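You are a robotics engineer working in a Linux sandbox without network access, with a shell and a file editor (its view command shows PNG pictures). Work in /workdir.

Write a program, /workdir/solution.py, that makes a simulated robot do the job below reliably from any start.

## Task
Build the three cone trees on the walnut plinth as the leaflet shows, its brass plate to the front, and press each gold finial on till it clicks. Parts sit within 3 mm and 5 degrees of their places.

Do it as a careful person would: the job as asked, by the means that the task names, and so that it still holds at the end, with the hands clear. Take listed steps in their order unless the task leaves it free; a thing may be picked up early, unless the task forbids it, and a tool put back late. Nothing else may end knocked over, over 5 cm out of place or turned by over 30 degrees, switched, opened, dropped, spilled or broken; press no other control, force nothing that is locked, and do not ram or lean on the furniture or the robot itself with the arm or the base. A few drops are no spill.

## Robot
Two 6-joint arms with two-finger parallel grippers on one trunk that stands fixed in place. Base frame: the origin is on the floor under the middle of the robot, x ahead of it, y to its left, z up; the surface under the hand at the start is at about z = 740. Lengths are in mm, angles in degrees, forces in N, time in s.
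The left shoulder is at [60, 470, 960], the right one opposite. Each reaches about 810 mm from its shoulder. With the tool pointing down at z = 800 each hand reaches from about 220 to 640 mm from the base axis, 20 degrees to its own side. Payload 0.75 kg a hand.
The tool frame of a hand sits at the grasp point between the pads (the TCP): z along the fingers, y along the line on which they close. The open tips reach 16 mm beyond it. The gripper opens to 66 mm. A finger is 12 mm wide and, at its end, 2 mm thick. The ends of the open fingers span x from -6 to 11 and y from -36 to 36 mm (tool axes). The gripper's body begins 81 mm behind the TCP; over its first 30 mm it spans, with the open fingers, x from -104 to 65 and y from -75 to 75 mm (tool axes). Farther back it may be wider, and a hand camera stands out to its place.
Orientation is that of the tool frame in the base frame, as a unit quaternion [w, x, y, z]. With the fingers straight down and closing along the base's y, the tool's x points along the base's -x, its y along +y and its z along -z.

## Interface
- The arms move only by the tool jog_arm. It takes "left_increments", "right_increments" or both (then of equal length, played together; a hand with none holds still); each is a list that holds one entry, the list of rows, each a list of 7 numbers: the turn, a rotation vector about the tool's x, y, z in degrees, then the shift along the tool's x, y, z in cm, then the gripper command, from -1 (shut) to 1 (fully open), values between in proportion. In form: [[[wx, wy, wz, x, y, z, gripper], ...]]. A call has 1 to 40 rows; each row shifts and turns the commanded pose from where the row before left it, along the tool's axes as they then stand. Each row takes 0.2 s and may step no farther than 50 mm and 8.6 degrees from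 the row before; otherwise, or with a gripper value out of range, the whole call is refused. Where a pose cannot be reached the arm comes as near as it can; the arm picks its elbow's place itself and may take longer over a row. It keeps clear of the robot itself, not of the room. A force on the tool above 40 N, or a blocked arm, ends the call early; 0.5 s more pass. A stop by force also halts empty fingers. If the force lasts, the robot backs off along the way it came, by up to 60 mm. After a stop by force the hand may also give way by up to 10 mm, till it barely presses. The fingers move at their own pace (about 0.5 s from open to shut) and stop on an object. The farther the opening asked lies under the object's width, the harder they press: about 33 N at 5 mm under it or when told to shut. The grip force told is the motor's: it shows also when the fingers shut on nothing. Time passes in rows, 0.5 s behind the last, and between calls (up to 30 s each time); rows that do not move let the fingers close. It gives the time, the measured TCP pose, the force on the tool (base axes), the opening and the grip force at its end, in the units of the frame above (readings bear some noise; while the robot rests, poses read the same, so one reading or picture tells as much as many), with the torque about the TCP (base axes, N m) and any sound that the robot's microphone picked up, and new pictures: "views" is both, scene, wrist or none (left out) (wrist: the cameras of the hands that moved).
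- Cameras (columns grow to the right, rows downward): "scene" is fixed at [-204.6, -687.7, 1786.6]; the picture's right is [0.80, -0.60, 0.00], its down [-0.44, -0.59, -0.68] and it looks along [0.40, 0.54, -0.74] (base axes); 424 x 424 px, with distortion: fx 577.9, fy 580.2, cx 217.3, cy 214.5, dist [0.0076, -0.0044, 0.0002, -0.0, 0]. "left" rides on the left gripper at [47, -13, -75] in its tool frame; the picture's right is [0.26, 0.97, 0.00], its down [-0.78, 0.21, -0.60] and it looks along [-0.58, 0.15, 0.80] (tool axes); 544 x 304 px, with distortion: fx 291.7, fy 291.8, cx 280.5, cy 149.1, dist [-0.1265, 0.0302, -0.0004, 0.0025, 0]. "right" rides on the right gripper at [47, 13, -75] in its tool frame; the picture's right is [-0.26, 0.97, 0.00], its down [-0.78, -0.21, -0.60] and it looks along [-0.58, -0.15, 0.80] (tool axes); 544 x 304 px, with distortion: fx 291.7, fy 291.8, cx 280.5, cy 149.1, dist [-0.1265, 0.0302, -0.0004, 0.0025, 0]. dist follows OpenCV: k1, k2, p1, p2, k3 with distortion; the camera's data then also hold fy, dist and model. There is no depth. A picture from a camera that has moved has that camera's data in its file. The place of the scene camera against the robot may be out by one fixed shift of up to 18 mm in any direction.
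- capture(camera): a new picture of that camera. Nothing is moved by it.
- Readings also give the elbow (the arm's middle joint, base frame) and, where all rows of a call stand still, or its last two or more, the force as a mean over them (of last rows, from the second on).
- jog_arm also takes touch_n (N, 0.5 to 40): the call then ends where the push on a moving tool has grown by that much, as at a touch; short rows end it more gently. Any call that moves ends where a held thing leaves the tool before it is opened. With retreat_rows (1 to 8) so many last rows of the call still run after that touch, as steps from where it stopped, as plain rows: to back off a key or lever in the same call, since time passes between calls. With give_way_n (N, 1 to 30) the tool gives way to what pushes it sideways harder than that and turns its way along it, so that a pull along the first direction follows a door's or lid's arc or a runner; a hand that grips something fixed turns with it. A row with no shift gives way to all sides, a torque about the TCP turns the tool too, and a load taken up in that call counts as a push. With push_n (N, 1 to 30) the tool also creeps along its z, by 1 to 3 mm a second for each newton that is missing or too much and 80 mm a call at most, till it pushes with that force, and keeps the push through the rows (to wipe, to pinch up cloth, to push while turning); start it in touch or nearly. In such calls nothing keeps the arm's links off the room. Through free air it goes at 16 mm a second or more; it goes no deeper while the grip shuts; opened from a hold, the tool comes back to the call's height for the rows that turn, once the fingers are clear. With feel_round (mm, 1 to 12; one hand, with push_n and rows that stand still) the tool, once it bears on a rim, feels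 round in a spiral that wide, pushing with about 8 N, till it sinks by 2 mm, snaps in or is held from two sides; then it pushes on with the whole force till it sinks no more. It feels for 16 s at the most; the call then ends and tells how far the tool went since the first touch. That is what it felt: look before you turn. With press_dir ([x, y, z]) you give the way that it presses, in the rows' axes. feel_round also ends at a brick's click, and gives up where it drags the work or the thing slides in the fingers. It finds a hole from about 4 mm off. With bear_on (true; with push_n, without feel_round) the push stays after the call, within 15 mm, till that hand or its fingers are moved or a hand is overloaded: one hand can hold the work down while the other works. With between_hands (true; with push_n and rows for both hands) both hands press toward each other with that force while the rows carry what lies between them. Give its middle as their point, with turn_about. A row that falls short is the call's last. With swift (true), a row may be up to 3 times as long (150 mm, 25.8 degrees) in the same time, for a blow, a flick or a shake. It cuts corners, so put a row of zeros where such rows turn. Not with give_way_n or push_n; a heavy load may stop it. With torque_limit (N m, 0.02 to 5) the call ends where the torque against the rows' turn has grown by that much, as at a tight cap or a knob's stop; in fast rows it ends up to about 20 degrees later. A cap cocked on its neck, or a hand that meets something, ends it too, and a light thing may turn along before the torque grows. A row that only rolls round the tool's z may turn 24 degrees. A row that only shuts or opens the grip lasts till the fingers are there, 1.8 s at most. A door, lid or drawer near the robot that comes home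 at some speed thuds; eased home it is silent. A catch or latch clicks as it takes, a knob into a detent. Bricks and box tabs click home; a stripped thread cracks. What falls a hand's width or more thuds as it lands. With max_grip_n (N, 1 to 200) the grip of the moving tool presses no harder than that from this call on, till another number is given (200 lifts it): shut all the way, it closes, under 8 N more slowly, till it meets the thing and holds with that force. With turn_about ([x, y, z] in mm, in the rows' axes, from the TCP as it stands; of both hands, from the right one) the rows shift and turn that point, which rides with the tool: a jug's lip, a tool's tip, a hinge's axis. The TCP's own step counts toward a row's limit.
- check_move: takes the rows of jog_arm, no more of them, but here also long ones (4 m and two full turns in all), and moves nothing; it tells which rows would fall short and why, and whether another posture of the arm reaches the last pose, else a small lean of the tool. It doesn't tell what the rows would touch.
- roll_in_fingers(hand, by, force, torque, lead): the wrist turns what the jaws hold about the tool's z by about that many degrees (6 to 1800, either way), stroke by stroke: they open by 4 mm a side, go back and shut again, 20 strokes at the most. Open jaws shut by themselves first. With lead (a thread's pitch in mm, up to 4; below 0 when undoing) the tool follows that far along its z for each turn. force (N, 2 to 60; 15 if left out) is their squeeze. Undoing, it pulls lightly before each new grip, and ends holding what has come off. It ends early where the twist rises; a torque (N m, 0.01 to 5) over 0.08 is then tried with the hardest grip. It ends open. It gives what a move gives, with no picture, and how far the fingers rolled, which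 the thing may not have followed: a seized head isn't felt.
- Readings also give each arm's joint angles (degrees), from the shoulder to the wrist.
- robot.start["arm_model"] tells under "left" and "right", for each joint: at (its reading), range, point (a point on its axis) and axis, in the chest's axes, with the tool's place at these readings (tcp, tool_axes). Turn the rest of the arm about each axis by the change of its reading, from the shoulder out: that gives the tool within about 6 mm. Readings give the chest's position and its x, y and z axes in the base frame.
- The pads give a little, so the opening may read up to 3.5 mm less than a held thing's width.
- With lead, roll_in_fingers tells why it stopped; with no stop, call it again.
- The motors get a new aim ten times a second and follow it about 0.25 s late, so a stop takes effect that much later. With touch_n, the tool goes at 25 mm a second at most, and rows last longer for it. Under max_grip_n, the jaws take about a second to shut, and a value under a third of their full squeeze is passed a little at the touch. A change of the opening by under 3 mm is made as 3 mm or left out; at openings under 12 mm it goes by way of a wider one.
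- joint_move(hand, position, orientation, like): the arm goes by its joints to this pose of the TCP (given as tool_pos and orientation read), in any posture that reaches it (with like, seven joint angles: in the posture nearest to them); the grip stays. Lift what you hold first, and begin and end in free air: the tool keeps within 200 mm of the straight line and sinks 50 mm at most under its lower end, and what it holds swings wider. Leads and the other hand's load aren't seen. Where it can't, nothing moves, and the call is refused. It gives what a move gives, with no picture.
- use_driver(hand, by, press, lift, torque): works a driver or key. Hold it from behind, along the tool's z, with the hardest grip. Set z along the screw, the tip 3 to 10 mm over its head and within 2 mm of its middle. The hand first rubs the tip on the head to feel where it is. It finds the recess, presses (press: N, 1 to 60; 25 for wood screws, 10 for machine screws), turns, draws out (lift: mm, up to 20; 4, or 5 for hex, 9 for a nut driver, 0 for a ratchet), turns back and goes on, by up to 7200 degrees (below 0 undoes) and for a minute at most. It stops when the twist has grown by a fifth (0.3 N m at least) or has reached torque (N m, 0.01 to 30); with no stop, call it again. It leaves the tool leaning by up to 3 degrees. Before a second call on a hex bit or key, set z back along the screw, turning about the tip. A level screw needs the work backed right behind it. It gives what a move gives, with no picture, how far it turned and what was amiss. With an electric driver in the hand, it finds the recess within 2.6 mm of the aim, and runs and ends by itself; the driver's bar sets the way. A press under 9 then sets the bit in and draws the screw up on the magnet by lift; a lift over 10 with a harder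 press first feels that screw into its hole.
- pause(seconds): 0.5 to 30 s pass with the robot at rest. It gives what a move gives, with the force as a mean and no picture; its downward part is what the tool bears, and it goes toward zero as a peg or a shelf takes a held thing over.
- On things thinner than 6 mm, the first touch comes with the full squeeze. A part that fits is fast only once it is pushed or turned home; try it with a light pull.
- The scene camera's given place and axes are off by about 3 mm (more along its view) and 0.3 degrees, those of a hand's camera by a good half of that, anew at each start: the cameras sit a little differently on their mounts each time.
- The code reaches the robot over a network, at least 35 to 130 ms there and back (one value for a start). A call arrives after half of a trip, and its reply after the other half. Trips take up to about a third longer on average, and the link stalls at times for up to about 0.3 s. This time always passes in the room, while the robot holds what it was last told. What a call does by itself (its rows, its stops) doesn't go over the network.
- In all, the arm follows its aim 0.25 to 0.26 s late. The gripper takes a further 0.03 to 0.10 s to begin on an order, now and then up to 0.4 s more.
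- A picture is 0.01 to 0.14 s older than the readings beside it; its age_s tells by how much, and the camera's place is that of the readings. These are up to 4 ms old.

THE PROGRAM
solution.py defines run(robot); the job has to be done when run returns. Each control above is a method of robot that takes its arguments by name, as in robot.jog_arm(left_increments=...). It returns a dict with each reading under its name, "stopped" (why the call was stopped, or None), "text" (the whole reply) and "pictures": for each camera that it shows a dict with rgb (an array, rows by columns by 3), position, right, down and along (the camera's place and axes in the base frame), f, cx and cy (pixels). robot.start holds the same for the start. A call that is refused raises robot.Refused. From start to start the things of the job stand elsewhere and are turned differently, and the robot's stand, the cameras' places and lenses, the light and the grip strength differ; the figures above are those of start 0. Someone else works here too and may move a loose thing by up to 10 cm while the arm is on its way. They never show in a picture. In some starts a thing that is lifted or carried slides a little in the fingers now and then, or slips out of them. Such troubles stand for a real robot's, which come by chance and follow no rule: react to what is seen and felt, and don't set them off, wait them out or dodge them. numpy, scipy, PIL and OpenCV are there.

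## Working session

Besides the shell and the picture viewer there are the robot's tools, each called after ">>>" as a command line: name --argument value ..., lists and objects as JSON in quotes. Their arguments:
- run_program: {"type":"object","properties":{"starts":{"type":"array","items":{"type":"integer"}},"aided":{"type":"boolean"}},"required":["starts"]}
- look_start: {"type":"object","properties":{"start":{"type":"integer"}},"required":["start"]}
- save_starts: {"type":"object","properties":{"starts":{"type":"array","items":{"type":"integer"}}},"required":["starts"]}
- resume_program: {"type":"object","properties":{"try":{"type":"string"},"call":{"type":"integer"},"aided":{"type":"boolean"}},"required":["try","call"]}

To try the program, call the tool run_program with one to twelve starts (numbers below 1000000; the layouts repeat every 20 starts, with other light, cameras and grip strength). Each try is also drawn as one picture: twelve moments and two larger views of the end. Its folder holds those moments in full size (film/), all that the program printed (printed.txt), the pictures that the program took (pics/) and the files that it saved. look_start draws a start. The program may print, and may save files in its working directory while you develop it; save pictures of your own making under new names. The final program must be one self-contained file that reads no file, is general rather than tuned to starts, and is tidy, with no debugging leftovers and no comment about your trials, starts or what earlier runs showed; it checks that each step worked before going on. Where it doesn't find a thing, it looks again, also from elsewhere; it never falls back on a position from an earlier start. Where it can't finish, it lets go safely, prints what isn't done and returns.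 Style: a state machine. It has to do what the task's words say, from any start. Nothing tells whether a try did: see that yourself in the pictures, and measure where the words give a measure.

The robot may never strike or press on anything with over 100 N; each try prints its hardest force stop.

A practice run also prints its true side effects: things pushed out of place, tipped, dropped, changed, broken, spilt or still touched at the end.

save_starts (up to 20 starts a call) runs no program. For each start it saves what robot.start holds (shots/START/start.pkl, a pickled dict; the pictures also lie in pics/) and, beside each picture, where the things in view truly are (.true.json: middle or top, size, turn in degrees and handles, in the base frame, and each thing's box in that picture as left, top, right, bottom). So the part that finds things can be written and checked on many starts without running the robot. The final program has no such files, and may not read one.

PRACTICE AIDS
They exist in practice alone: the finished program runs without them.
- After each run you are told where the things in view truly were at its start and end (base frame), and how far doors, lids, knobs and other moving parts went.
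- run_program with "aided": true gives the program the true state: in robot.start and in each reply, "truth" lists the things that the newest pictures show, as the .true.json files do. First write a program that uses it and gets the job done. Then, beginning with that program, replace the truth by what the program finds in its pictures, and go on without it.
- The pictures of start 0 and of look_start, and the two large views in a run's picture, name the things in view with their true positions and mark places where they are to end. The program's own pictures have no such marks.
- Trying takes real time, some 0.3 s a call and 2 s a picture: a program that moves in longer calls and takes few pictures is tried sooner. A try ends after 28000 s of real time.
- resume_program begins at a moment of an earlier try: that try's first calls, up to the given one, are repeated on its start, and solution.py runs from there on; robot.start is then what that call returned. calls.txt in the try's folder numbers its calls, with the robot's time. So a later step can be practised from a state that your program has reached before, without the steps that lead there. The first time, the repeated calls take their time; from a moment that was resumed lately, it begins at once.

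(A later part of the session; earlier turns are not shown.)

```bash
cd /workdir && cat src/60_plan.py src/65_hold.py; cat dev/wrap.py
```

```text
# ----------------------------------------------------------------------------- choosing postures

AZIMUTHS = np.arange(-180, 180, 6.0)
LEANS = (35, 25, 45, 55, 70, 90, 18, 10)
STAND_OFF = 65.0
DESCENT = 6.0
HOVER = 17.0
LIFT = 45.0
PAD_MIDDLE = 3.0
# A finial is pressed with the fingertips, which stand on its shoulders either side of the spike.
PRESS_OPENING = 16.0
OVER_FINIAL = 18.0
PRESSED_BALL = np.array([4.0, 0.0, 25.5])


def way_cost(q, gap, least=2.5):
    """Prefers room, and postures away from full stretch and from the joints' limits."""
    q = np.nan_to_num(q)
    excess = [(60 - q[..., 2]) / 22, (32 - q[..., 4]) / 9, (q[..., 4] - 105) / 9, np.abs(q[..., 3]) / 45,
              (np.abs(q[..., 5]) - 60) / 50]
    strain = sum(np.maximum(term, 0) ** 2 for term in excess).max(1)
    return np.where(gap >= least, strain + (np.maximum(12 - gap, 0) / 4) ** 2, np.inf)


def grip_pose(scene, part, rot):
    """Where the tool stands when it grips a part with that rotation, and by how much the floor holds it up."""
    kind = part.kind
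    place = part.pose.at(kind.grip) - rot @ [PAD_MIDDLE, 0, kind.depth]
    halves = np.outer([-1, 1], [kind.width / 2, kind.opening / 2 + 2]).ravel()
    tips = box((-1, 8), halves, (16.5,)) @ np.swapaxes(rot, -1, -2) + place[..., None, :]
    raised = np.maximum((scene.floor_at(tips) - 1.5 - tips[..., 2]).max(-1), 0)
    return place + raised[..., None] * UP, raised


def press_pose(finial, rot):
    return finial.pose.at(BALL) - rot @ PRESSED_BALL


def planned_load(kind, lean):
    """A part as it would sit in the fingers, in the tool's axes."""
    axis = UP @ attitude(0, lean)
    return Part(kind, Pose([PAD_MIDDLE, 0, kind.depth] - kind.grip * axis, axis))


def best_pick(kin, things, scene, part, lean):
    """The cost of the best way to pick a part up, with the tool's rotation and the fingers' opening."""
    kind = part.kind
    rots = frame_of(part.pose.axis) @ attitude(AZIMUTHS, lean)
    places, raised = grip_pose(scene, part, rots)
    ups, backs = np.array([0, 1, 0.6, 0])[:, None] * DESCENT, np.array([0, 0, 0.4, 1])[:, None] * STAND_OFF
    ways = places[:, None] + ups * UP - backs * rots[:, None, :, 2]
    others = [thing for thing in things if thing is not part]
    if not part.stands() and part.bounds()[0][2] > PLINTH_TOP - 8:
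        others = [thing for thing in others if thing is not scene.plinth]
    floor = TABLE_TOP - 3
    lifts = places[:, None] + np.array([[0, 0, 20], [0, 0, LIFT]])
    lifting = Space(kin, others, kind.width).along(rots[:, None], lifts, floor)[1]
    picks = []
    for opening, penalty in ((kind.opening, 0.0), (kind.width + 11, 2.5)):
        q, gap = Space(kin, others, opening).along(rots[:, None], ways, floor)
        own = Space(kin, [part], opening).along(rots[:, None], ways, floor)[1]
        gap = np.where((own > 1.5) & (raised < 6.5), np.minimum(gap, lifting), -1)
        cost = way_cost(q, gap) + (raised / 2.5) ** 2 + penalty
        picks.append((cost.min(), rots[cost.argmin()], opening))
    return min(picks, key=lambda pick: pick[0])


def best_seating(kin, things, load, seat, entry, least=5.5):
    """The cost of the best way to lower a load from entry into a pose, and the tool's rotation."""
    forward = unit(np.cross([0, 1, 0], load.pose.axis))
    upright = np.array([forward, np.cross(load.pose.axis, forward), load.pose.axis])
    rots = frame_of(seat.axis) @ about(2, AZIMUTHS) @ upright
    places = np.linspace(entry + HOVER * UP, seat.foot + 2 * UP, 5) - (rots @ load.pose.foot)[:, None]
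    retreat = places[:, -1:] - np.array([[0.4], [1]]) * STAND_OFF * rots[:, None, :, 2]
    ways = np.concatenate([places, retreat], 1)
    cost = way_cost(*Space(kin, things, load.kind.opening).along(rots[:, None], ways, BOARD_TOP - 1), least)
    return cost.min(), rots[cost.argmin()]


def best_press(kin, things, finial):
    """The cost of the best way to press a finial home, and the tool's rotation."""
    azimuths, leans = (grid.ravel() for grid in np.meshgrid(AZIMUTHS, (0, 5, 10, 15, 20, 25, 32)))
    rots = attitude(azimuths, leans)
    ways = press_pose(finial, rots)[:, None] + np.array([[0, 0, -6], [0, 0, OVER_FINIAL]])
    others = [thing for thing in things if thing is not finial]
    cost = way_cost(*Space(kin, others, finial.kind.opening).along(rots[:, None], ways)) + (leans / 10) ** 2
    return cost.min(), rots[cost.argmin()]


def vantages(space, eye, marks, near, ignoring, rng):
    """Up to two postures, close to a given one, from which the camera sees the marks from different sides.

    eye is the camera's view in the tool's axes."""
    swing, lean, reach, u, v = rng.uniform((-65, 0, 100, 0.12, 0.15), (65, 42, 210, 0.88, 0.85), (1200, 5)).T
    across = space.kin.pose(near)[0][:, 1]
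    rots = attitude(np.degrees(np.arctan2(-across[0], across[1])) + swing, lean)
    spots = eye.eye + reach[:, None] * eye.rays(np.column_stack([u, v]) * eye.size)
    places = marks[0] - (rots @ spots[..., None])[..., 0]
    seen = eye.sees((marks - places[:, None]) @ rots, 8).mean(1)
    keep = np.flatnonzero(seen > 0.5)
    q, gap = space.along(rots[keep, None], places[keep, None])
    keep, q, gap = keep[gap > 14], q[gap > 14], gap[gap > 14]
    if not len(keep):
        return []
    eyes = places[keep] + rots[keep] @ eye.eye
    lines = marks + np.linspace(0.05, 0.8, 16)[:, None, None, None] * (eyes[:, None] - marks)
    hidden = (gaps(lines, [thing for thing in space.things if thing not in ignoring]) < 1).any(0).mean(1)
    effort = np.linalg.norm((q[:, 0] - near) * JOINT_LEVERS, axis=1)
    cost = 12 * (1 - seen[keep] + hidden) + 0.5 * way_cost(q, gap - 10) + reach[keep] / 100 + effort / 300
    bearings = unit(eyes - marks[0])
    first = cost.argmin()
    apart = np.degrees(np.arccos(np.clip(bearings @ bearings[first], -1, 1)))
    second = (cost + (np.maximum(40 - apart, 0) / 16) ** 2).argmin()
    return [q[i, 0] for i in dict.fromkeys((second, first))]


# ----------------------------------------------------------------------------- a part in the hand

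IN_HAND = (0.8, 0.7, 0.8, 0.4, 0.8, 0.4)
SLID = (4.0, 0.7, 4.0, 1.0, 6.0, 1.0)
# Offsets to try at a mouth: along the camera's line of sight, which it judges worst, and across it.
PECKS = [(0, 0), (1.4, 0), (-1.4, 0), (0, 1.3), (0, -1.3), (2.9, 0), (-2.9, 0)]


class Hold:
    """A part in a hand's fingers; its moves are those of the part's foot."""

    def __init__(self, hand, part):
        self.hand, self.kind = hand, part.kind
        self.rot, pos = hand.pose()
        pose = part.pose.within(self.rot, pos)
        axis = unit(pose.axis * [1, 0, 1])
        self.gripped = Pose(pose.at(self.kind.grip) * [1, 0, 1] - self.kind.grip * axis, axis)
        self.load = Part(self.kind, self.gripped)

    def look(self):
        """A picture, in which the part's place in the fingers is measured anew."""
        view = self.hand.look()
        shape, views, pivot = self.kind.shape, [view.from_tool()], self.kind.grip
        pose, support = fit_pose(shape, self.gripped, views, IN_HAND, pivot)
        swings = (0,) if support > 0.38 else (0, -15, 15, -30, 30, -45, 45)
        guesses = [self.gripped.stepped(np.array([0, 0, 0, 0, swing, 0.0]), pivot) for swing in swings]
        slid, better = max((fit_pose(shape, guess, views, SLID, pivot) for guess in guesses), key=lambda fit: fit[1])
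        if better > max(support + 0.12, 0.35):
            pose = self.gripped = slid
        self.load.pose, self.support = pose, max(support, better)
        self.hand.view = view.past(Solid(self.load.surface()), *view.tool)
        return self.hand.view

    def firm(self):
        """Whether the fingers' opening tells that the part is between them."""
        return abs(self.hand.opening - self.kind.width) < 4.8

    def pose(self):
        return self.load.pose.moved(*self.hand.pose())

    def check(self, axis=UP):
        """Looks at the part, and aims the tool so that the part's axis is the given one."""
        view = self.look()
        now = self.rot @ self.load.pose.axis
        tilt = angle_between(now, axis)
        if not self.firm() or tilt > 12:
            raise Trouble(f"the {self.kind.name} has slid in the fingers")
        if tilt > 0.7:
            self.rot = turn(tilt * unit(np.cross(now, axis))) @ self.rot
        return view

    def tool_place(self, foot):
        return foot - self.rot @ self.load.pose.foot

    def move(self, foot, **options):
        self.hand.slide(self.rot, self.tool_place(foot), **options)

    def rise(self, height):
        """Draws the part straight up till its foot is at that height."""
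        foot = self.pose().foot
        for z in np.linspace(foot[2], height, max(int((height - foot[2]) / 10), 0) + 2)[1:]:
            self.move(foot * [1, 1, 0] + z * UP, step=5.0)

    def sink(self, start, end, step, patience):
        """Works the foot down a line to its end; False once it makes no headway so many times."""
        aim = lowest = self.pose().foot[2]
        stalls, strain = 0, np.zeros(6)
        while lowest > end[2] and stalls < patience:
            urge = 2.0 * max(stalls - 1, 0)
            aim = max(aim - step, lowest - max(step, 6) - urge, end[2] - 3.5 - urge)
            foot = end + (start - end) * np.clip((aim - end[2]) / (start[2] - end[2]), 0, 1)
            self.move(foot * [1, 1, 0] + aim * UP, step=5.0, free=False)
            height = self.pose().foot[2]
            reached, wanted = (self.hand.joints(self.rot, self.tool_place(foot * [1, 1, 0] + z * UP)) for z in (height, aim))
            made_up = self.hand.make_up(0.45, (wanted - reached) * np.clip(1 - (lowest - height) / step, 0, 1))
            stalls = stalls + (height > aim + 3) if height > lowest - 0.8 else 0
            strain = strain + made_up if stalls else np.zeros(6)
            lowest = min(lowest, height)
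        self.hand.lead = self.hand.lead + strain
        return lowest <= end[2]

    def enter(self, mouth):
        """Pecks about a mouth till the foot passes it; gives the place at which it did."""
        for along, across in PECKS:
            spot = mouth + along * np.cross(self.rot[:, 1], UP) + across * self.rot[:, 1] * [1, 1, 0]
            for above in (8, 5, 2.5):
                self.move(spot + above * UP)
            if self.sink(spot, spot - 4 * UP, 2.5, 3):
                return spot - 4 * UP
            self.move(spot + 5 * UP, free=False)
            self.check()
        raise Trouble(f"the {self.kind.name} did not go on")

    def set_down(self, start, seat):
        """Lowers the part till it is on its seat or bears on something; gives its height over the seat."""
        near = seat + (start - seat) * min(0.9, 8 / (start[2] - seat[2]))
        if self.sink(start, near, 8, 5):
            self.sink(near, seat + UP, 2.5, 2)
        return self.pose().foot[2] - seat[2]


# ===== development wrapper (not part of the final program)
import pickle, time, traceback, sys
np.set_printoptions(precision=1, suppress=True, linewidth=170)
LOGF = None
def log(*a): print(*a, file=LOGF, flush=True)
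class Recorder:
    def __init__(s, robot):
        s.robot, s.start, s.Refused, s.n, s.t = robot, robot.start, robot.Refused, 0, 0
        s.f = open('tape0000.pkl', 'wb'); pickle.dump(dict(robot.start), s.f); s.truth = []
    def __getattr__(s, name):
        def call(**k):
            r = getattr(s.robot, name)(**k); s.n += 1; s.t = r.get('t', s.t)
            if s.f.tell() > 33e6: s.f = open('tape%04d.pkl' % s.n, 'wb')
            pickle.dump((name, k, dict(r)), s.f); s.f.flush()
            if name == 'capture': s.truth = r.get('truth') or []
            odd = [l for l in r['text'].split('\n') if l.startswith('heard') or 'reach' in l]
            if r.get('stopped') or odd: log('      !!', s.n, r.get('stopped'), odd)
            return r
        return call
DEV = {}
def wrap(owner, name, after=None, before=None):
    fn = getattr(owner, name) if not isinstance(owner, dict) else owner[name]
    def w(*a, **k):
        if before: before(*a, **k)
        r = fn(*a, **k)
        if after: after(r, *a, **k)
        return r
    w.__name__ = name
    if isinstance(owner, dict): owner[name] = w
    else: setattr(owner, name, w)
def tilt(p): return angle_between(p.axis, UP)
def near_truth(name, P):
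    T = [t for t in DEV['rec'].truth if name.split()[-1] in t['name']]
    if not T: return ''
    t = min(T, key=lambda t: np.linalg.norm(np.array(t['centre']) - P)); return f"T{t['centre']} {t['tilt']}"
def instrument():
    rec = lambda: DEV['rec']
    for n in [n for n in ('calibrate survey choose approach grasp carry sight mate leave release recover finish press inspect').split() if hasattr(Job, n)]:
        wrap(Job, n, before=lambda j, n=n: log(f'[{rec().n} t{rec().t:.0f} c{time.process_time():.0f}] {n}'))
    def chosen(r, j):
        m = j.move
        if m: log('   ==', m.hand.name, ('press ' if r.__name__ == 'press' else '') + m.part.kind.name, m.part.pose.foot, 'tilt %.0f' % tilt(m.part.pose), '->', m.tree, m.rest and (m.rest.foot, m.rest.axis), 'lean %.0f' % angle_between(-m.rot[:, 2], m.part.pose.axis), 'q', m.hand.kin.joints(m.rot, grip_pose(j.scene, m.part, m.rot)[0]))
    wrap(Job, 'choose', after=chosen, before=lambda j: open('state_%d.pkl' % rec().n, 'wb').write(freeze(j)))
    def stock(r, s, plan, held=None): log('   stock', len(s.loose), [(p.kind.name.split()[0][:5], *p.pose.foot.round().astype(int).tolist(), round(tilt(p.pose))) for p in s.loose], 'holes', s.holes.ravel())
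    wrap(Scene, 'take_stock', after=stock)
    FITS = open('fits.pkl', 'wb')
    wrap(HandView, '__init__', after=lambda r, v, *a: setattr(v, 'n', rec().n))
    def record(who, r, shape, guess, views, spread, pivot):
        name = next((k.name for st in LEAFLET for k in st if k.shape is shape), None) or next(k for k, v in globals().items() if v is shape)
        vs = [(v.n, v.rot, v.eye, [(a, b, [x.corners.astype('f4') for x in c]) for a, b, c in v.screens], v.tool) for v in views]
        pickle.dump(dict(who=who, name=name, n=rec().n, guess=(guess.foot, guess.axis), spread=spread, pivot=pivot, views=vs, pose=(r[0].foot, r[0].axis), support=r[1], truth=rec().truth), FITS); FITS.flush()
    def fitted(r, shape, guess, views, spread, pivot=0.0):
        who = sys._getframe(2).f_code.co_name
        if who == 'look' and spread is IN_HAND: record(who, r, shape, guess, views, spread, pivot)
        if who in ('resting_pose', 'find_rods', '<listcomp>', '<genexpr>', 'look', 'lying_pose', 'find_fallen'): return
        record(who, r, shape, guess, views, spread, pivot)
        log('   fit', who, 'd', r[0].at(pivot) - guess.at(pivot), 'foot', r[0].foot, 'tilt %.1f sup %.2f' % (tilt(r[0]), r[1]), near_truth(DEV['job'].move.part.kind.name, r[0].foot) if DEV['job'].move else '')
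    wrap(globals(), 'fit_pose', after=fitted)
    def looked(r, h):
        p = h.load.pose; log('   held', rec().n, p.at(h.kind.grip), 'lean %.1f side %.1f sup %.2f' % (np.degrees(np.arctan2(-p.axis[0], -p.axis[2])), np.degrees(p.axis[1]), h.support), 'open', h.hand.opening, 'mid', h.pose().at(h.kind.shape.height / 2), near_truth(h.kind.name, h.pose().foot))
    wrap(Hold, 'look', after=looked)
    def held(r, h, hand, part): log('   grip', h.gripped.at(h.kind.grip), 'lean %.1f' % np.degrees(np.arctan2(-h.gripped.axis[0], -h.gripped.axis[2])), 'open', hand.opening, 'y off %.1f' % part.pose.within(*hand.pose()).at(h.kind.grip)[1])
    wrap(Hold, '__init__', after=held)
    def moved(r, h, foot, **k): DEV.setdefault('mv', []).append((foot[2], h.pose().foot - foot))
    wrap(Hold, 'move', after=moved)
    def flush(tag):
        def f(r, h, *a, **k): log('     ', tag, rec().n, r if r is not None else '', ' '.join('%.0f:(%.1f %.1f %.1f)' % (z, *e) for z, e in DEV.pop('mv', [])))
        return f
    wrap(Hold, 'sink', after=flush('sink'))
    def pushed(r, hand, rot, pos, force, trim): log('      push', force, 'z %.1f' % hand.pose()[1][2], hand.pose()[1] - pos, np.array(hand.reply[hand.name + '_force']), hand.opening)
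    wrap(Hand, 'push', after=pushed)
    def travelled(r, hand, corners, *a, **k):
        if DEV['job'].scene: log('      go', hand.name, len(corners), hand.q, 'miss', hand.pose()[1] - hand.kin.pose(corners[-1])[1])
    wrap(Hand, 'travel', after=travelled)
    wrap(Scene, 'sits', after=lambda r, s, tree, part, views: log('   book', tree, part.kind.name, r, len(views)))
    wrap(Trouble, '__init__', before=lambda s, *a: log('   TROUBLE', rec().n, *a))
    wrap(Job, '__init__', before=lambda j, r: DEV.update(job=j))
import io, base64, zlib
def freeze(job):
    class P(pickle.Pickler):
        def persistent_id(s, o):
            if o is DEV['rec']: return ('robot',)
            if isinstance(o, Kind): return ('kind',) + next((i, k) for i, st in enumerate(LEAFLET) for k, x in enumerate(st) if x is o)
            if isinstance(o, type) and o.__name__ in ('Job Hand Kinematics Scene Block Part Pose Move').split(): return ('cls', o.__name__)
            if isinstance(o, dict) and 'text' in o or isinstance(o, View): return ('none',)
    f = io.BytesIO(); d = {k: v for k, v in job.__dict__.items() if k not in ('move', 'hold')}; P(f).dump(d); return f.getvalue()
def thaw(data):
    class U(pickle.Unpickler):
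        def persistent_load(s, p):
            return {'robot': lambda: DEV['rec'], 'kind': lambda: LEAFLET[p[1]][p[2]], 'cls': lambda: globals()[p[1]], 'none': lambda: None}[p[0]]()
    return U(io.BytesIO(data)).load()
RESUME = None
def real_run(robot):
    job = Job(robot)
    if RESUME:
        job.__dict__.update(thaw(zlib.decompress(base64.b64decode(RESUME[1])))); robot.n = RESUME[0]
        for h in job.hands: h.read(robot.start) if h.name + '_opening' in robot.start else None; h.look()
        job.calibrate = job.choose
    job.run()
def run(robot):
    global LOGF
    LOGF = open('log.txt', 'w'); DEV['rec'] = Recorder(robot); instrument()
    try: real_run(DEV['rec'])
    except Exception:
        log(traceback.format_exc()); print(traceback.format_exc()[-200:])
    s = DEV['job'].scene
    print('built', [len(t) for t in s.trees] if s else None, 'calls', DEV['rec'].n, 'cpu %.0f' % time.process_time(), 'MB', __import__('resource').getrusage(0).ru_maxrss // 1024)
```

```bash
cd /workdir && cat src/70_job.py
```

```text
# ----------------------------------------------------------------------------- the job

# Poses of the right hand (azimuth, lean, x, y, z); the left hand's are their mirror images.
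PARK = (0, 0, 280, -480, 1070)
SURVEY = [(10, -10, 240, -470, 1040), (0, -20, 330, -310, 1070), (-70, -10, 480, -160, 1020),
          (20, -10, 220, -130, 1040), (60, 0, 280, -140, 1070), (60, -10, 310, -210, 1070),
          (90, -10, 300, -160, 1040), (120, -40, 350, -140, 1040), (120, 0, 460, -160, 1040),
          (90, 0, 470, -500, 1070), (110, -20, 300, -500, 1020)]
SURVEY_PLAY = np.array([25, 8, 45, 45, 20])
RELAY_COST = 7.0
MOST_TROUBLES = 16
MOST_PRESSES = 3
MOST_TOURS = 3


def posture(kin, azimuth, lean, x, y, z):
    return kin.joints(attitude(kin.side * azimuth, lean), np.array([x, kin.side * y, z], float))


@dataclasses.dataclass
class Move:
    """A part's way: which hand takes it and how, and to which tree or resting pose it goes."""

    hand: Hand
    part: Part
    rot: np.ndarray
    opening: float
    tree: int = None
    rest: Pose = None
    views: list = None
    failures: int = 0
    at_tree: bool = False


class Job:
    """The state machine: each state is a method that returns the next."""

    def __init__(self, robot):
        self.hands = [Hand(robot, "left"), Hand(robot, "right")]
        self.scene = self.move = self.hold = None
        self.troubles = self.relays = self.vain_tours = 0
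        self.presses = [0, 0, 0]
        self.rng = np.random.default_rng(0)

    def run(self):
        state = self.calibrate
        while state is not None:
            try:
                state = state()
            except Trouble as trouble:
                print("trouble:", trouble)
                self.troubles += 1
                state = self.recover if self.troubles <= MOST_TROUBLES + 4 else None
        self.report()

    def report(self):
        """Prints what is not done."""
        trees = self.scene.trees if self.scene else [[], [], []]
        for tree, (side, parts) in enumerate(zip(("right", "middle", "left"), trees)):
            if len(parts) < len(LEAFLET):
                print(f"not done: the {side} tree lacks", ", ".join(step[tree].name for step in LEAFLET[len(parts):]))
            elif tree not in self.scene.clicked:
                print(f"not done: the {side} tree's finial has not clicked")

    # ------------------------------------------------------------------------- getting about

    def other(self, hand):
        return self.hands[hand is self.hands[0]]

    def obstacles(self, hand, parked=True):
        other = self.other(hand)
        q = posture(other.kin, *PARK) if parked else other.q
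        return (self.scene.things() if self.scene else []) + ROBOT_BODY + arm_blocks(other.kin, q)

    def load_of(self, hand):
        return self.hold.load if self.hold and self.hold.hand is hand else None

    def space(self, hand):
        return Space(hand.kin, self.obstacles(hand, parked=False), hand.opening, self.load_of(hand))

    def look(self, hand):
        return self.hold.look() if self.load_of(hand) else hand.look()

    def go(self, hand, q):
        if np.abs(q - hand.q).max() < 2:
            return
        for margin in (20, 10, 4):
            corners = self.space(hand).route(hand.q, q, margin)
            if corners is not None:
                return hand.travel(corners)
        raise Trouble(f"no free way for the {hand.name} hand")

    def park(self, hand):
        self.go(hand, posture(hand.kin, *PARK))

    def tour(self, look):
        """What look gives at each hand's survey poses, which shift after a tour in vain."""
        sights = []
        for hand in self.hands:
            self.park(hand)
        for hand in self.hands:
            for pose in SURVEY:
                shifts = self.rng.uniform(-1, 1, (8, 5)) * SURVEY_PLAY * min(self.vain_tours, 1)
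                options = [q for q in (posture(hand.kin, *(pose + shift)) for shift in shifts) if not np.isnan(q).any()]
                options = [q for q in options if self.space(hand).room(q[None])[0] > 24]
                if options:
                    self.go(hand, options[0])
                    sights.append((hand, look(hand)))
            self.park(hand)
        self.vain_tours += 1
        return sights

    def look_round(self, hand, marks, near, ignoring):
        """Views of some marks from two sides, taken close to a posture."""
        views = []
        self.park(self.other(hand))
        for q in vantages(self.space(hand), hand.view.from_tool(), marks, near, ignoring + [self.scene.plinth], self.rng):
            self.go(hand, q)
            views.append(self.look(hand))
        return views

    # ------------------------------------------------------------------------- planning

    def hover(self, hand, load, seat, entry):
        """The tool's rotation for bringing a load into a pose, and the posture in which it hangs over the entry."""
        cost, rot = best_seating(hand.kin, self.obstacles(hand), load, seat, entry, least=0.5)
        if cost == np.inf:
            raise Trouble(f"no room to put the {load.kind.name} in its place")
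        return rot, hand.joints(rot, entry + HOVER * UP - rot @ load.pose.foot)

    def resting_place(self, hand, load, lying, onward=lambda part: 0.0):
        """The best free pose on the board to leave a load in; onward gives the cost of going on from there."""
        board, kind, things = self.scene.board, load.kind, self.obstacles(hand)
        least, best = np.inf, None
        for x, y, azimuth, drop in self.rng.uniform((-150, -330, 0, -20), (150, 330, 360, 9), (400 if lying else 150, 4)):
            drop = max(drop, 0)
            spot = board.middle + board.rot @ [x, y, 4 + drop]
            left = Part(kind, kind.lying(spot, azimuth) if lying else Pose(spot))
            if gaps(left.surface(), things).min() > 22:
                cost = best_seating(hand.kin, things, load, left.pose, left.pose.foot)[0] + 3 * drop
                cost += onward(left) if cost < least else 0
                if cost < least:
                    least, best = cost, left.pose
        if best is None:
            raise Trouble(f"no spot to put the {kind.name} down")
        return best

    def plan_move(self, parts, kinds):
        """The easiest of the moves that take loose parts to the trees, directly or by way of the board."""
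        scene, ways = self.scene, list(itertools.product(self.hands, LEANS))

        def picks_of(part, numbers):
            return [best_pick(hand.kin, self.obstacles(hand), scene, part, lean) for hand, lean in (ways[i] for i in numbers)]

        def seat_cost(tree, hand, lean):
            things = [thing for thing in self.obstacles(hand) if thing not in parts]
            cost = best_seating(hand.kin, things, planned_load(kinds[tree], lean), *scene.way_onto(tree))[0]
            return cost + abs(lean - LEANS[0]) / 12

        picks = {part: picks_of(part, range(len(ways))) for part in parts}
        pick_costs = {part: np.array([pick[0] for pick in picks[part]]) for part in parts}
        seat_costs = {tree: np.array([seat_cost(tree, *way) for way in ways]) for tree in kinds}
        pairs = [(part, tree) for part in parts for tree, kind in kinds.items()
                 if part.kind.name == kind.name and scene.threaded_on(part) in (None, tree)]
        direct = {(part, tree): (pick_costs[part] + seat_costs[tree]).min() for part, tree in pairs}
        relayed = {(part, tree): pick_costs[part].min() + seat_costs[tree].min() + RELAY_COST * 3 ** self.relays
                   + 50 * (part.kind.role == "rod" and part.stands()) for part, tree in pairs}
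        costs = {pair: min(direct[pair], relayed[pair], 200) for pair in pairs}
        orders = itertools.permutations(parts + [None] * (len(kinds) - len(parts)))
        order = min(orders, key=lambda order: sum(costs.get(pair, 1000) for pair in zip(order, kinds)))
        part, tree = min(zip(order, kinds), key=lambda pair: costs.get(pair, 1000) - 100 * (
            pair in costs and scene.threaded_on(pair[0]) is not None))
        if costs.get((part, tree), 200) == 200:
            raise Trouble(f"no {kinds[tree].role} can be reached")
        part.kind = kinds[tree]
        if direct[part, tree] <= relayed[part, tree]:
            way = (pick_costs[part] + seat_costs[tree]).argmin()
            return Move(ways[way][0], part, *picks[part][way][1:], tree=tree)
        lying = not part.stands() or part.kind.role == "rod"
        way, takers = pick_costs[part].argmin(), np.argsort(seat_costs[tree])[:8 if lying else 2]
        move = Move(ways[way][0], part, *picks[part][way][1:])
        move.rest = self.resting_place(move.hand, self.coming_load(move), lying, lambda left: min(
            pick[0] + seat_costs[tree][i] for i, pick in zip(takers, picks_of(left, takers))))
        self.relays += 1
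        return move

    def coming_load(self, move):
        return Part(move.part.kind, move.part.pose.within(move.rot, grip_pose(self.scene, move.part, move.rot)[0]))

    def plan_press(self, tree):
        finial = self.scene.trees[tree][-1]
        ways = [best_press(hand.kin, self.obstacles(hand), finial) for hand in self.hands]
        way = np.argmin([cost for cost, _ in ways])
        if ways[way][0] == np.inf:
            raise Trouble("a finial cannot be reached")
        return Move(self.hands[way], finial, ways[way][1], finial.kind.opening, tree=tree)

    # ------------------------------------------------------------------------- states

    def calibrate(self):
        """Looks the table over, finds the arms' errors from those pictures, and then the parts."""
        pictures = self.tour(Hand.picture)
        for hand in self.hands:
            hand.fix_mount()
        for hand in self.hands:
            hand.kin.cal = CAL_START.copy()
        views = [HandView(picture, hand.kin, hand.opening) for hand, picture in pictures]
        holes = Calibration(views).solve()
        for (hand, _), view in zip(pictures, views):
            hand.view = view
        self.scene = Scene(holes, Plan(views, *TABLE_AREA))
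        return self.choose

    def survey(self):
        """Looks the table over again."""
        scene, move, held = self.scene, self.move, self.hold and self.hold.load
        plan = Plan([view for _, view in self.tour(self.look)], *TABLE_AREA)
        scene.follow_plinth(plan)
        scene.take_stock(plan, held)
        return self.carry if held else self.inspect if move and move.at_tree else self.choose

    def choose(self):
        """Picks the next move of the leaflet's present step."""
        scene, kinds = self.scene, self.scene.wanted()
        self.move = None
        for tree, parts in enumerate(scene.trees):
            if len(parts) == len(LEAFLET) and tree not in scene.clicked and self.presses[tree] < MOST_PRESSES:
                self.presses[tree] += 1
                self.move = self.plan_press(tree)
                return self.press
        if not kinds:
            return self.finish
        role = next(iter(kinds.values())).role
        parts = [part for part in scene.loose if part.kind.role == role]
        if len(parts) < len(kinds) and self.vain_tours < (2 if parts else MOST_TOURS):
            raise Trouble(f"a {role} was not found")
        if not parts:
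            return self.finish
        self.move = self.plan_move(parts, kinds)
        in_the_way = scene.threaded_on(self.move.part) is not None
        return self.approach if self.move.tree is None or in_the_way else self.sight

    def sight(self):
        """Measures the top of the tree from two sides, with the hand that is going to work there."""
        scene, move, hand, tree = self.scene, self.move, self.move.hand, self.move.tree
        seat, top = scene.way_onto(tree)
        near = self.hover(hand, self.load_of(hand) or self.coming_load(move), seat, top)[1]
        marks = top + np.vstack([[0, 0, 0], 11 * RING[::8]] + [[0, 0, 7], [0, 0, -12], [0, 0, -22]] * bool(scene.trees[tree]))
        move.views = self.look_round(hand, marks, near, scene.trees[tree])
        scene.see_top(tree, move.views)
        return self.mate if self.hold else self.approach

    def approach(self):
        """Brings the hand before the part and measures it from there."""
        hand, part, rot = self.move.hand, self.move.part, self.move.rot
        self.park(self.other(hand))
        self.go(hand, hand.joints(rot, grip_pose(self.scene, part, rot)[0] - STAND_OFF * rot[:, 2]))
        hand.set_opening(self.move.opening)
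        spread = (2, 2, 0.5, 0.5, 0.5, 0) if part.stands() else (2, 2, 0.5, 1, 1, 4)
        pose, support = fit_pose(part.kind.shape, part.pose, [hand.look()], spread, part.kind.grip)
        if support < LEAST_SUPPORT[part.kind.role]:
            raise Trouble(f"the {part.kind.name} is no longer where it was")
        part.pose = pose
        return self.grasp

    def grasp(self):
        """Comes down on the part, closes the fingers and lifts it."""
        scene, hand, part, rot = self.scene, self.move.hand, self.move.part, self.move.rot
        place = grip_pose(scene, part, rot)[0]
        for up, back in ((0.7, 18), (1, 0), (0.4, 0), (0, 0)):
            hand.slide(rot, place + up * DESCENT * UP - back * rot[:, 2])
        hand.settle(rot, place, 2.0, 2)
        hand.set_opening(0, rest=5, max_grip_n=part.kind.force)
        hold = Hold(hand, part)
        if not hold.firm():
            raise Trouble(f"the fingers missed the {part.kind.name}")
        scene.loose.remove(part)
        self.hold, foot, tree = hold, hold.pose().foot, scene.threaded_on(part)
        if tree is not None:
            hold.rise(max(scene.way_onto(tree)[1][2] + HOVER, foot[2] + 10))
        elif part.kind.role == "rod" and part.stands():
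            hold.rise(foot[2] + LIFT)
        else:
            hold.move(foot + LIFT * UP, step=8.0)
        return self.carry

    def carry(self):
        """Sees how the part sits in the fingers."""
        self.hold.look()
        if not self.hold.firm():
            raise Trouble(f"the {self.hold.kind.name} has slipped")
        return self.leave if self.move.tree is None else self.mate if self.move.views else self.sight

    def mate(self):
        """Threads the part onto its tree and lowers it."""
        scene, hold, hand, tree = self.scene, self.hold, self.hold.hand, self.move.tree
        role = hold.kind.role
        hold.rot, q = self.hover(hand, hold.load, *scene.way_onto(tree))
        self.go(hand, q)
        self.move.at_tree, hand.clicked = True, False
        view = hold.check()
        if role == "finial":
            scene.see_top(tree, self.move.views + [view])
        seat, entry = scene.way_onto(tree)
        if role in ("cone", "collar"):
            start = entry + 5 * UP
            hold.move(start)
        else:
            start = hold.enter(entry)
        if role in ("spool", "disc"):
            start = hold.enter(entry - TENON_LENGTH * UP)
        if role == "finial":
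            hold.sink(start, start - 3 * UP, 2.5, 2)
        elif hold.set_down(start, seat.foot) > (12 if role == "rod" else 5):
            raise Trouble(f"the {hold.kind.name} did not go all the way down")
        return self.release

    def leave(self):
        """Puts the part down on the board, or a rod back into the rack."""
        hold, rest = self.hold, self.move.rest
        slot = hold.kind.role == "rod" and rest.axis[2] > 0.7
        entry = rest.foot + 25 * slot * UP
        hold.rot, q = self.hover(hold.hand, hold.load, rest, entry)
        self.go(hold.hand, q)
        hold.check(rest.axis)
        hold.set_down(hold.enter(entry) if slot else entry + HOVER * UP, rest.foot)
        return self.release

    def release(self):
        """Lets go and draws back."""
        move, hand = self.move, self.move.hand
        hand.relax()
        hand.set_opening(move.part.kind.opening, rest=3)
        self.hold = None
        rot, pos = hand.pose()
        hand.slide(rot, pos - STAND_OFF * rot[:, 2], rest=1)
        if move.tree is not None:
            return self.inspect
        self.scene.loose.append(Part(move.part.kind, move.rest))
        return self.choose

    def inspect(self):
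        """Looks whether the part sits on its tree as it should; in doubt also from other sides."""
        scene, move, hand, tree, kind = self.scene, self.move, self.move.hand, self.move.tree, self.move.part.kind
        move.at_tree = False
        loose = [part for part in scene.loose if part is not move.part]
        supposed = [Part(kind, pose) for pose in scene.places_on(tree, kind)]
        scene.loose, views = loose + supposed, [hand.look()]
        part = scene.see_placed(tree, kind, views)
        if not (part and scene.sits(tree, part, views)):
            middle = (part or supposed[0]).pose.at(kind.grip)
            marks = middle + np.vstack([[0, 0, 0], kind.width / 2 * RING[::8], 35 * UP * (kind.role == "cone")])
            near = hand.joints(attitude(hand.kin.side * 50, 40), middle * [1, 1, 0] + 900 * UP)
            views += self.look_round(hand, marks, near, scene.trees[tree] + supposed)
            part = scene.see_placed(tree, kind, views)
        scene.loose = loose
        if part is None:
            raise Trouble(f"the {kind.name} is not on its tree")
        if not scene.sits(tree, part, views):
            scene.loose.append(part)
            self.troubles += 1
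            return self.choose if self.troubles <= MOST_TROUBLES else self.finish
        scene.trees[tree].append(part)
        if kind.role == "finial" and hand.clicked:
            scene.clicked.add(tree)
        self.relays = self.vain_tours = 0
        return self.choose

    def press(self):
        """Presses a finial home with the fingertips."""
        scene, move, hand, finial, rot = self.scene, self.move, self.move.hand, self.move.part, self.move.rot
        self.park(self.other(hand))
        self.go(hand, hand.joints(rot, press_pose(finial, rot) + OVER_FINIAL * UP))
        hand.set_opening(move.opening)
        scene.loose.append(scene.trees[move.tree].pop())
        move.at_tree, hand.clicked = True, False
        finial.pose, support = fit_pose(FINIAL, finial.pose, [hand.look()], (2.5, 2.5, 1, 1, 1, 0), BALL)
        if support > LEAST_SUPPORT["finial"]:
            place = press_pose(finial, rot)
            hand.set_opening(PRESS_OPENING, rest=3)
            for above in (11, 7, 4):
                hand.slide(rot, place + above * UP)
            hand.bear_down(rot, place, place[2] - 8)
            hand.set_opening(move.opening, rest=3)
            hand.slide(rot, place + OVER_FINIAL * UP, step=6.0, rest=1)
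        return self.inspect

    def back_off(self, hand):
        """Takes a hand straight out of where it works: up if it holds a part, else open and backward."""
        hand.send([], rest=3)
        if self.hold and not self.hold.firm():
            self.hold = None
        if self.hold is None:
            hand.set_opening(self.move.opening, rest=3)
        rot, pos = hand.pose()
        close = self.space(hand).room(hand.q[None])[0] < 12
        if close and self.hold:
            self.hold.rot, foot = rot, self.hold.pose().foot
            tree = self.scene.threaded_on(Part(self.hold.kind, self.hold.pose()))
            clear = BOARD_TOP + LIFT if tree is None else self.scene.way_onto(tree)[1][2] + HOVER
            self.hold.rise(max(clear, foot[2] + 5))
        elif close:
            hand.slide(rot, pos - STAND_OFF * rot[:, 2])
        rot, pos = hand.pose()
        shifts = np.array([up * UP - back * rot[:, 2] for up in (110, 70) for back in (0, 40, 80)])
        _, gap = self.space(hand).along(rot, pos + np.linspace(0.25, 1, 4)[:, None] * shifts[:, None])
        if pos[2] < 900 and gap.max() > 8 and self.hold is None:
            hand.slide(rot, pos + shifts[np.argmax(gap > 8)], step=20.0)

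    def recover(self):
        """Gets clear after a trouble, and then tries again, puts the part down or looks about."""
        move, last = self.move, self.troubles > MOST_TROUBLES
        if self.hold and move.at_tree and move.hand.clicked:
            return self.release
        if move:
            self.back_off(move.hand)
            move.failures, move.views = move.failures + 1, None
        if self.hold and (last or move.failures > 2):
            part, rod = move.part, self.hold.kind.role == "rod"
            if rod and part.stands() and self.scene.threaded_on(part) is None:
                move.rest = part.pose
            else:
                move.rest = self.resting_place(move.hand, self.hold.load, rod or not part.stands())
            move.tree, move.at_tree = None, False
            return self.carry
        if last:
            return self.finish
        if self.hold and move.failures == 1:
            return self.carry
        return self.survey if self.scene else self.calibrate

    def finish(self):
        for hand in self.hands:
            self.park(hand)


def run(robot):
    Job(robot).run()
```

```bash
cd /workdir && cat dev/t45.py; echo ------; cat dev/t46.py; echo -----; cat dev/expB.py; echo -----; cat dev/rp.py; echo ----; cat dev/t40.py; cat build.sh resume.sh; ls runs | tail -30; df -h /workdir | tail -1; nproc
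```

```text
exec(open('/workdir/dev/rp.py').read())
def collar_on(cone, views):
    heights = np.arange(-66.0, -8)
    points = cone.top() + (10.5 - cone.kind.taper * heights)[:, None, None] * RING + heights[:, None, None] * UP
    whites, counts = 0.0, 1e-6
    for view in views:
        seen = view.sees(points) & (RING @ unit((view.eye - cone.top()) * [1, 1, 0]) > 0.5)
        whites = whites + (sample(view.light, view.project(points)).min(-1) * seen).sum(1)
        counts = counts + seen.sum(1)
    bands = np.convolve(whites, np.ones(10), "valid") / np.convolve(counts, np.ones(10), "valid")
    enough = np.convolve(counts, np.ones(10), "valid") > 30
    steps = (bands[:-10] - bands[10:]) * enough[:-10] * enough[10:]
    edge = steps.argmax()
    return heights[edge + 10], steps[edge] / (bands[edge] + 0.01), bands[edge]
for run in sys.argv[1:]:
    out=[]
    for F in fits(run):
        if F['who']=='see_placed' and F['name']=='collar' or F['who']=='measured' and 'cone' in F['name']:
            S=state(run,F['n'])['scene']; P=np.array(F['pose'][0]); tree=np.linalg.norm(S.holes-P,axis=1).argmin()
            if len(S.trees[tree])<4: continue
            if F['who']=='measured': cone=Part(S.trees[tree][3].kind,Pose(*F['pose']))
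            has=F['who']=='see_placed' or len(S.trees[tree])>4
            h,s,b=collar_on(cone,fviews(F)); out.append(f"{'P' if F['who']=='see_placed' else '+' if has else '-'}{tree}:{h:.0f}/{s:.2f}")
    print(run,' '.join(out))
------
exec(open('/workdir/dev/fallen.py').read())
for st in map(int,sys.argv[1:]):
    views,S,T=fallen(st); sc=S['scene']; plan=Plan(views,*TABLE_AREA); sc.follow_plinth(plan); sc.take_stock(plan)
    def near(p):
        c=[t for t in T if p.kind.role in t['name']]; t=min(c,key=lambda t:np.linalg.norm(t['centre']-p.middle())); return t
    off=np.median([p.middle()-near(p)['centre'] for p in sc.loose],0)
    def desc(p):
        t=near(p); d=np.linalg.norm(p.middle()-off-t['centre']); return f"{'OK' if d<4 else 'BAD'}(d{d:.0f} tilt {angle_between(p.pose.axis,UP):.0f}/{t['tilt']})"
    print(st,len(sc.loose),[(p.kind.name,desc(p)) for p in sc.loose if 'BAD' in desc(p) or abs(angle_between(p.pose.axis,UP)-near(p)['tilt'])>6])
    for role in os.environ.get("R","cone rod spool disc collar finial").split():
        for kind in sc.missing(role):
            t0=time.time(); F=find_fallen(plan,kind,sc.things()); G=[]
            for f in F:
                if all(np.linalg.norm(f[1].foot-g[1].foot)>8 for g in G): G.append(f)
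            print('   ',kind.name,'%.0fs'%(time.time()-t0),' '.join(f'{m:.2f}/{s:.2f}'+desc(Part(kind,p)) for m,p,s in G[:3]))
            if F and F[0][2]>.4: sc.loose.append(Part(kind,F[0][1]))
-----
def real_run(robot):
    job = Job(robot)
    job.calibrate()
    open('state_%d.pkl' % robot.n, 'wb').write(freeze(job))
    hand = job.hands[0]
    rod = next(p for p in job.scene.loose if p.kind.name == 'long rod')
    top = rod.top(); rot = attitude(-90, 0)
    job.go(hand, hand.joints(rot, top + 30 * UP))
    hand.slide(rot, top - 20 * UP, rest=2)
    rod.pose, s = fit_pose(rod.kind.shape, rod.pose, [hand.look()], (2, 2, .3, .5, .5, 0), 180); top = rod.top()
    hand.slide(rot, top - 66 * UP, rest=2)
    for x in (0, 5, 10, 15, 20, 25, -5, -10, -15, -20, -25, -30):
        out = []; lagging = 0
        for d in [66, 66] + list(np.arange(70, 104, 2.0)):
            p = top - rot @ [x, 0, -d]
            hand.slide(rot, p, free=d < 76)
            loc = (top - hand.pose()[1]) @ hand.pose()[0]
            out.append('%.0f:(%.1f %.1f %.1f|%.0f)' % (d, *loc, hand.reply['left_force'][2]))
            lagging = lagging + 1 if d + loc[2] > 3.2 else 0
            if lagging >= 2: break
        log('PROBE', x, ' '.join(out[-5:]))
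        hand.slide(rot, top - rot @ [x, 0, -66], free=False)
    hand.slide(rot, top + 30 * UP)
-----
exec(open('/workdir/dev/lib.py').read())
import io
def thaw(path):
    class U(pickle.Unpickler):
        def persistent_load(s, p):
            return {'robot': lambda: None, 'kind': lambda: LEAFLET[p[1]][p[2]], 'cls': lambda: globals()[p[1]], 'none': lambda: None}[p[0]]()
    return U(open(path,'rb')).load()
def state(run,n=None):
    fs=sorted(glob.glob(f'/workdir/runs/{run}*/state_*.pkl'),key=lambda f:int(f.split('_')[-1][:-4]))
    fs=[f for f in fs if n is None or int(f.split('_')[-1][:-4])<=n] or fs[:1]
    return thaw(fs[-1])
def hview(T,S,n):
    name,a,r=T[n]; h=a['camera']; kin=S['hands'][h=='right'].kin
    return HandView(r['pictures'][h],kin,next(x[2][h+'_opening'] for x in T[n:0:-1] if h+'_opening' in x[2]))
def kind_of(name): return next(k for st in LEAFLET for k in st if k.name.startswith(name))
def overlay(V,shape,pose,half=None,out=460,edges=True):
    pts=visible_edges(V,shape,pose,5)[0] if edges else []
    return crop(V,pose.at(shape.height/2),half or max(shape.radius,shape.height/2)*1.3,pts,out)
def save(ims,cols,path='/workdir/tmp/a.png'):
    h=max(i.shape[0] for i in ims); w=max(i.shape[1] for i in ims); rows=(len(ims)+cols-1)//cols
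    S=np.zeros((rows*h,cols*w,3),'u1')
    for k,i in enumerate(ims): S[k//cols*h:k//cols*h+i.shape[0],k%cols*w:k%cols*w+i.shape[1]]=i
    cv2.imwrite(path,S[...,::-1])
_T={}
def tape_of(run):
    if run not in _T:
        if len(_T)>1: _T.pop(next(iter(_T)))
        _T[run]=tape(run)
    return _T[run]
def fits(run):
    f=open(glob.glob(f'/workdir/runs/{run}*/fits.pkl')[0],'rb'); out=[]
    try:
        while 1: out.append(dict(pickle.load(f),run=run))
    except EOFError: pass
    return out
def fviews(F):
    T=tape_of(F['run']); out=[]
    for n,rot,eye,screens,tool in F['views']:
        name,a,r=T[n]; V=View(r['pictures'][a['camera']]); V.rot,V.eye,V.tool=rot,eye,tool
        V.screens=[(a,b,[Solid(x) for x in c]) for a,b,c in screens]; out.append(V)
    return out
def shape_of(name): return globals()[name] if name.isupper() else kind_of(name).shape
def samples(key):
    F=pickle.load(open(f'/workdir/tmp/s_{key}.pkl','rb'))
    for f in F:
        f['V']=[]
        for (n,rot,eye,screens,tool),pic in zip(f['views'],f['pics']):
            V=View(pic); V.rot,V.eye,V.tool=rot,eye,tool; V.screens=[(a,b,[Solid(x) for x in c]) for a,b,c in screens]; f['V'].append(V)
    return F
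----
exec(open('/workdir/dev/rp.py').read())
run=sys.argv[1]
T=tape(run)
def job_at(n):
    S=state(run,n); j=Job.__new__(Job); j.__dict__.update(S); j.move=j.hold=None; j.vain_tours=0; j.rng=np.random.default_rng(0)
    j.relays=0
    j.scene.clicked={0,1,2}; j.presses=[0,0,0]
    for h in j.hands:
        h.clicked=False
        k=next(i for i in range(1,len(T)) if T[i][0]=='capture' and T[i][1]['camera']==h.name)
        h.view=hview(T,S,k)
    return j
ns=sorted(int(f.split('_')[-1][:-4]) for f in glob.glob(f'/workdir/runs/{run}/state_*.pkl'))
for n in ns:
    j=job_at(n); t0=time.time()
    try:
        st=j.choose()
    except Trouble as e:
        print(n,'trouble',e); continue
    m=j.move
    if m is None: print(n,st.__name__); continue
    t1=time.time()
    out=[n,st.__name__,m.hand.name,m.part.kind.name,m.tree,'lean %.0f'%angle_between(-m.rot[:,2],m.part.pose.axis),'%.1fs'%(t1-t0)]
    if m.tree is not None:
        sc=j.scene; hand=m.hand; tree=m.tree
        o=j.other(hand); o.q=posture(o.kin,*PARK)
        seat,top=sc.way_onto(tree); near=j.hover(hand,j.coming_load(m),seat,top)[1]
        marks = top + np.vstack([[0, 0, 0], 11 * RING[::8]] + [[0, 0, 7], [0, 0, -12], [0, 0, -22]] * bool(sc.trees[tree]))
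        vs=vantages(j.space(hand), hand.view.from_tool(), marks, near, sc.trees[tree] + [sc.plinth], j.rng)
        out+=[len(vs),[np.round(hand.kin.camera(q)[1]-top) for q in vs],'%.1fs'%(time.time()-t1)]
    print(*out)
    for tree,parts in enumerate(j.scene.trees):
        if len(parts)==6:
            mv=j.plan_press(tree); print('   press',tree,mv.hand.name,'lean %.0f'%angle_between(-mv.rot[:,2],UP))
#!/bin/bash
cd /workdir; cat src/*.py > solution.py; [ "$1" = final ] || cat dev/wrap.py >> solution.py; python3 -m py_compile solution.py && python3 -m pyflakes solution.py 2>/dev/null | head
#!/bin/bash
# resume.sh RUN CALL : builds a solution.py that goes on from that run's state at that call
cd /workdir; ./build.sh
python3 -c "
import glob,zlib,base64
d=open(glob.glob('runs/$1*/state_$2.pkl')[0],'rb').read()
open('solution.py','a').write('RESUME = ($2, %r)\n'%base64.b64encode(zlib.compress(d)))"
022_start23
022_start27
022_start29
023_start41
023_start42
023_start44
023_start45
023_start47
023_start49
024_start43
024_start48
024_start50
024_start51
024_start52
024_start56
025_start41
025_start42
025_start43
025_start44
025_start45
025_start48
025_start52
025_start56
026_start43
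026_start45
026_start52
026_start61
026_start70
026_start76
027_start45
/dev/vda        252G  3.4G   78G   5% /
2
```

```bash
cd /workdir && cat dev/presses.py | head -20; grep -n "push" runs/026_start61/log.txt | awk 'NR%3==0' | cut -c1-110 | head -40; ls runs/026_start52 | grep -v state_; tail -5 runs/026_start52/printed.txt
```

```text
import re,glob,sys
for f in sorted(glob.glob(f'/workdir/runs/{sys.argv[1]}*/log.txt')):
    print(f.split('/')[-2]); on=False
    for l in open(f):
        if l.startswith('   == '):
            on='press' in l
            if on: print('\n ',l.split()[1],re.search(r'-> (\d)',l)[1],l[l.index('lean'):].strip(),end=' ')
        if not on: continue
        m=re.match(r'   fit press .*foot \[(.*?)\]',l)
        if m: z0=float(m[1].split()[2])+36.5
        m=re.match(r'      push (\S+) z (\S+) \[(.*?)\] \[(.*?)\] (\S+)',l)
        if m: print(f'{float(m[1]):.0f}:{float(m[2])-z0:.1f}/{float(m[4].split()[2]):.0f}/{float(m[5])-16:.1f}',end=' ')
        if '!!' in l: print('*' if 'snap' in l else 'X',end='')
    print()
451:      push 4.5 z 931.5 [ 0.  -0.6 -0.3] [ 3.7  2.6 11.2] 16.6
454:      push 9.0 z 930.8 [ 0.7 -0.8 -0. ] [ 0.5  0.  14.4] 16.9
493:      push 3.0 z 954.4 [-0.2 -1.2 -0.3] [10.3 13.6  1.4] 15.8
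496:      push 7.5 z 952.0 [-0.5 -2.8 -0.2] [-0.7 -1.5  1.9] 16.6
499:      push 12.0 z 953.4 [-0.8 -1.4  1. ] [-10.3 -13.6  -4.6] 15.8
502:      push 16.5 z 951.8 [-1.1 -1.2 -1. ] [ -9.  -12.7   0.9] 16.6
505:      push 21.0 z 948.2 [-0.7 -0.1 -0.1] [ 6.4  9.1 16.8] 18.4
508:      push 25.5 z 947.7 [-1.9 -1.7  0. ] [-6.2 -9.1 12.9] 18.4
512:      push 30.0 z 920.3 [ -4.2  -4.7 -27.1] [-8.8 -9.5 -2.4] 16.9
525:      push 4.5 z 952.5 [-1.3  0.5 -3. ] [ 10.  -14.5   5.3] 16.6
528:      push 9.0 z 951.7 [-2.2  0.9 -1.6] [ 6.  -9.1  5.5] 17.3
531:      push 13.5 z 947.4 [-2.2  1.5 -4.7] [ 3.4 -4.5  4. ] 15.8
544:      push 3.0 z 949.1 [-0.4 -2.1 -2.5] [10.5 13.2  3.2] 15.8
calls.txt
film
film.png
fits.pkl
log.txt
pics
printed.txt
solution.py
tape0000.pkl
tape0315.pkl
tape0760.pkl
built [6, 6, 6] calls 894 cpu 82 MB 249
```

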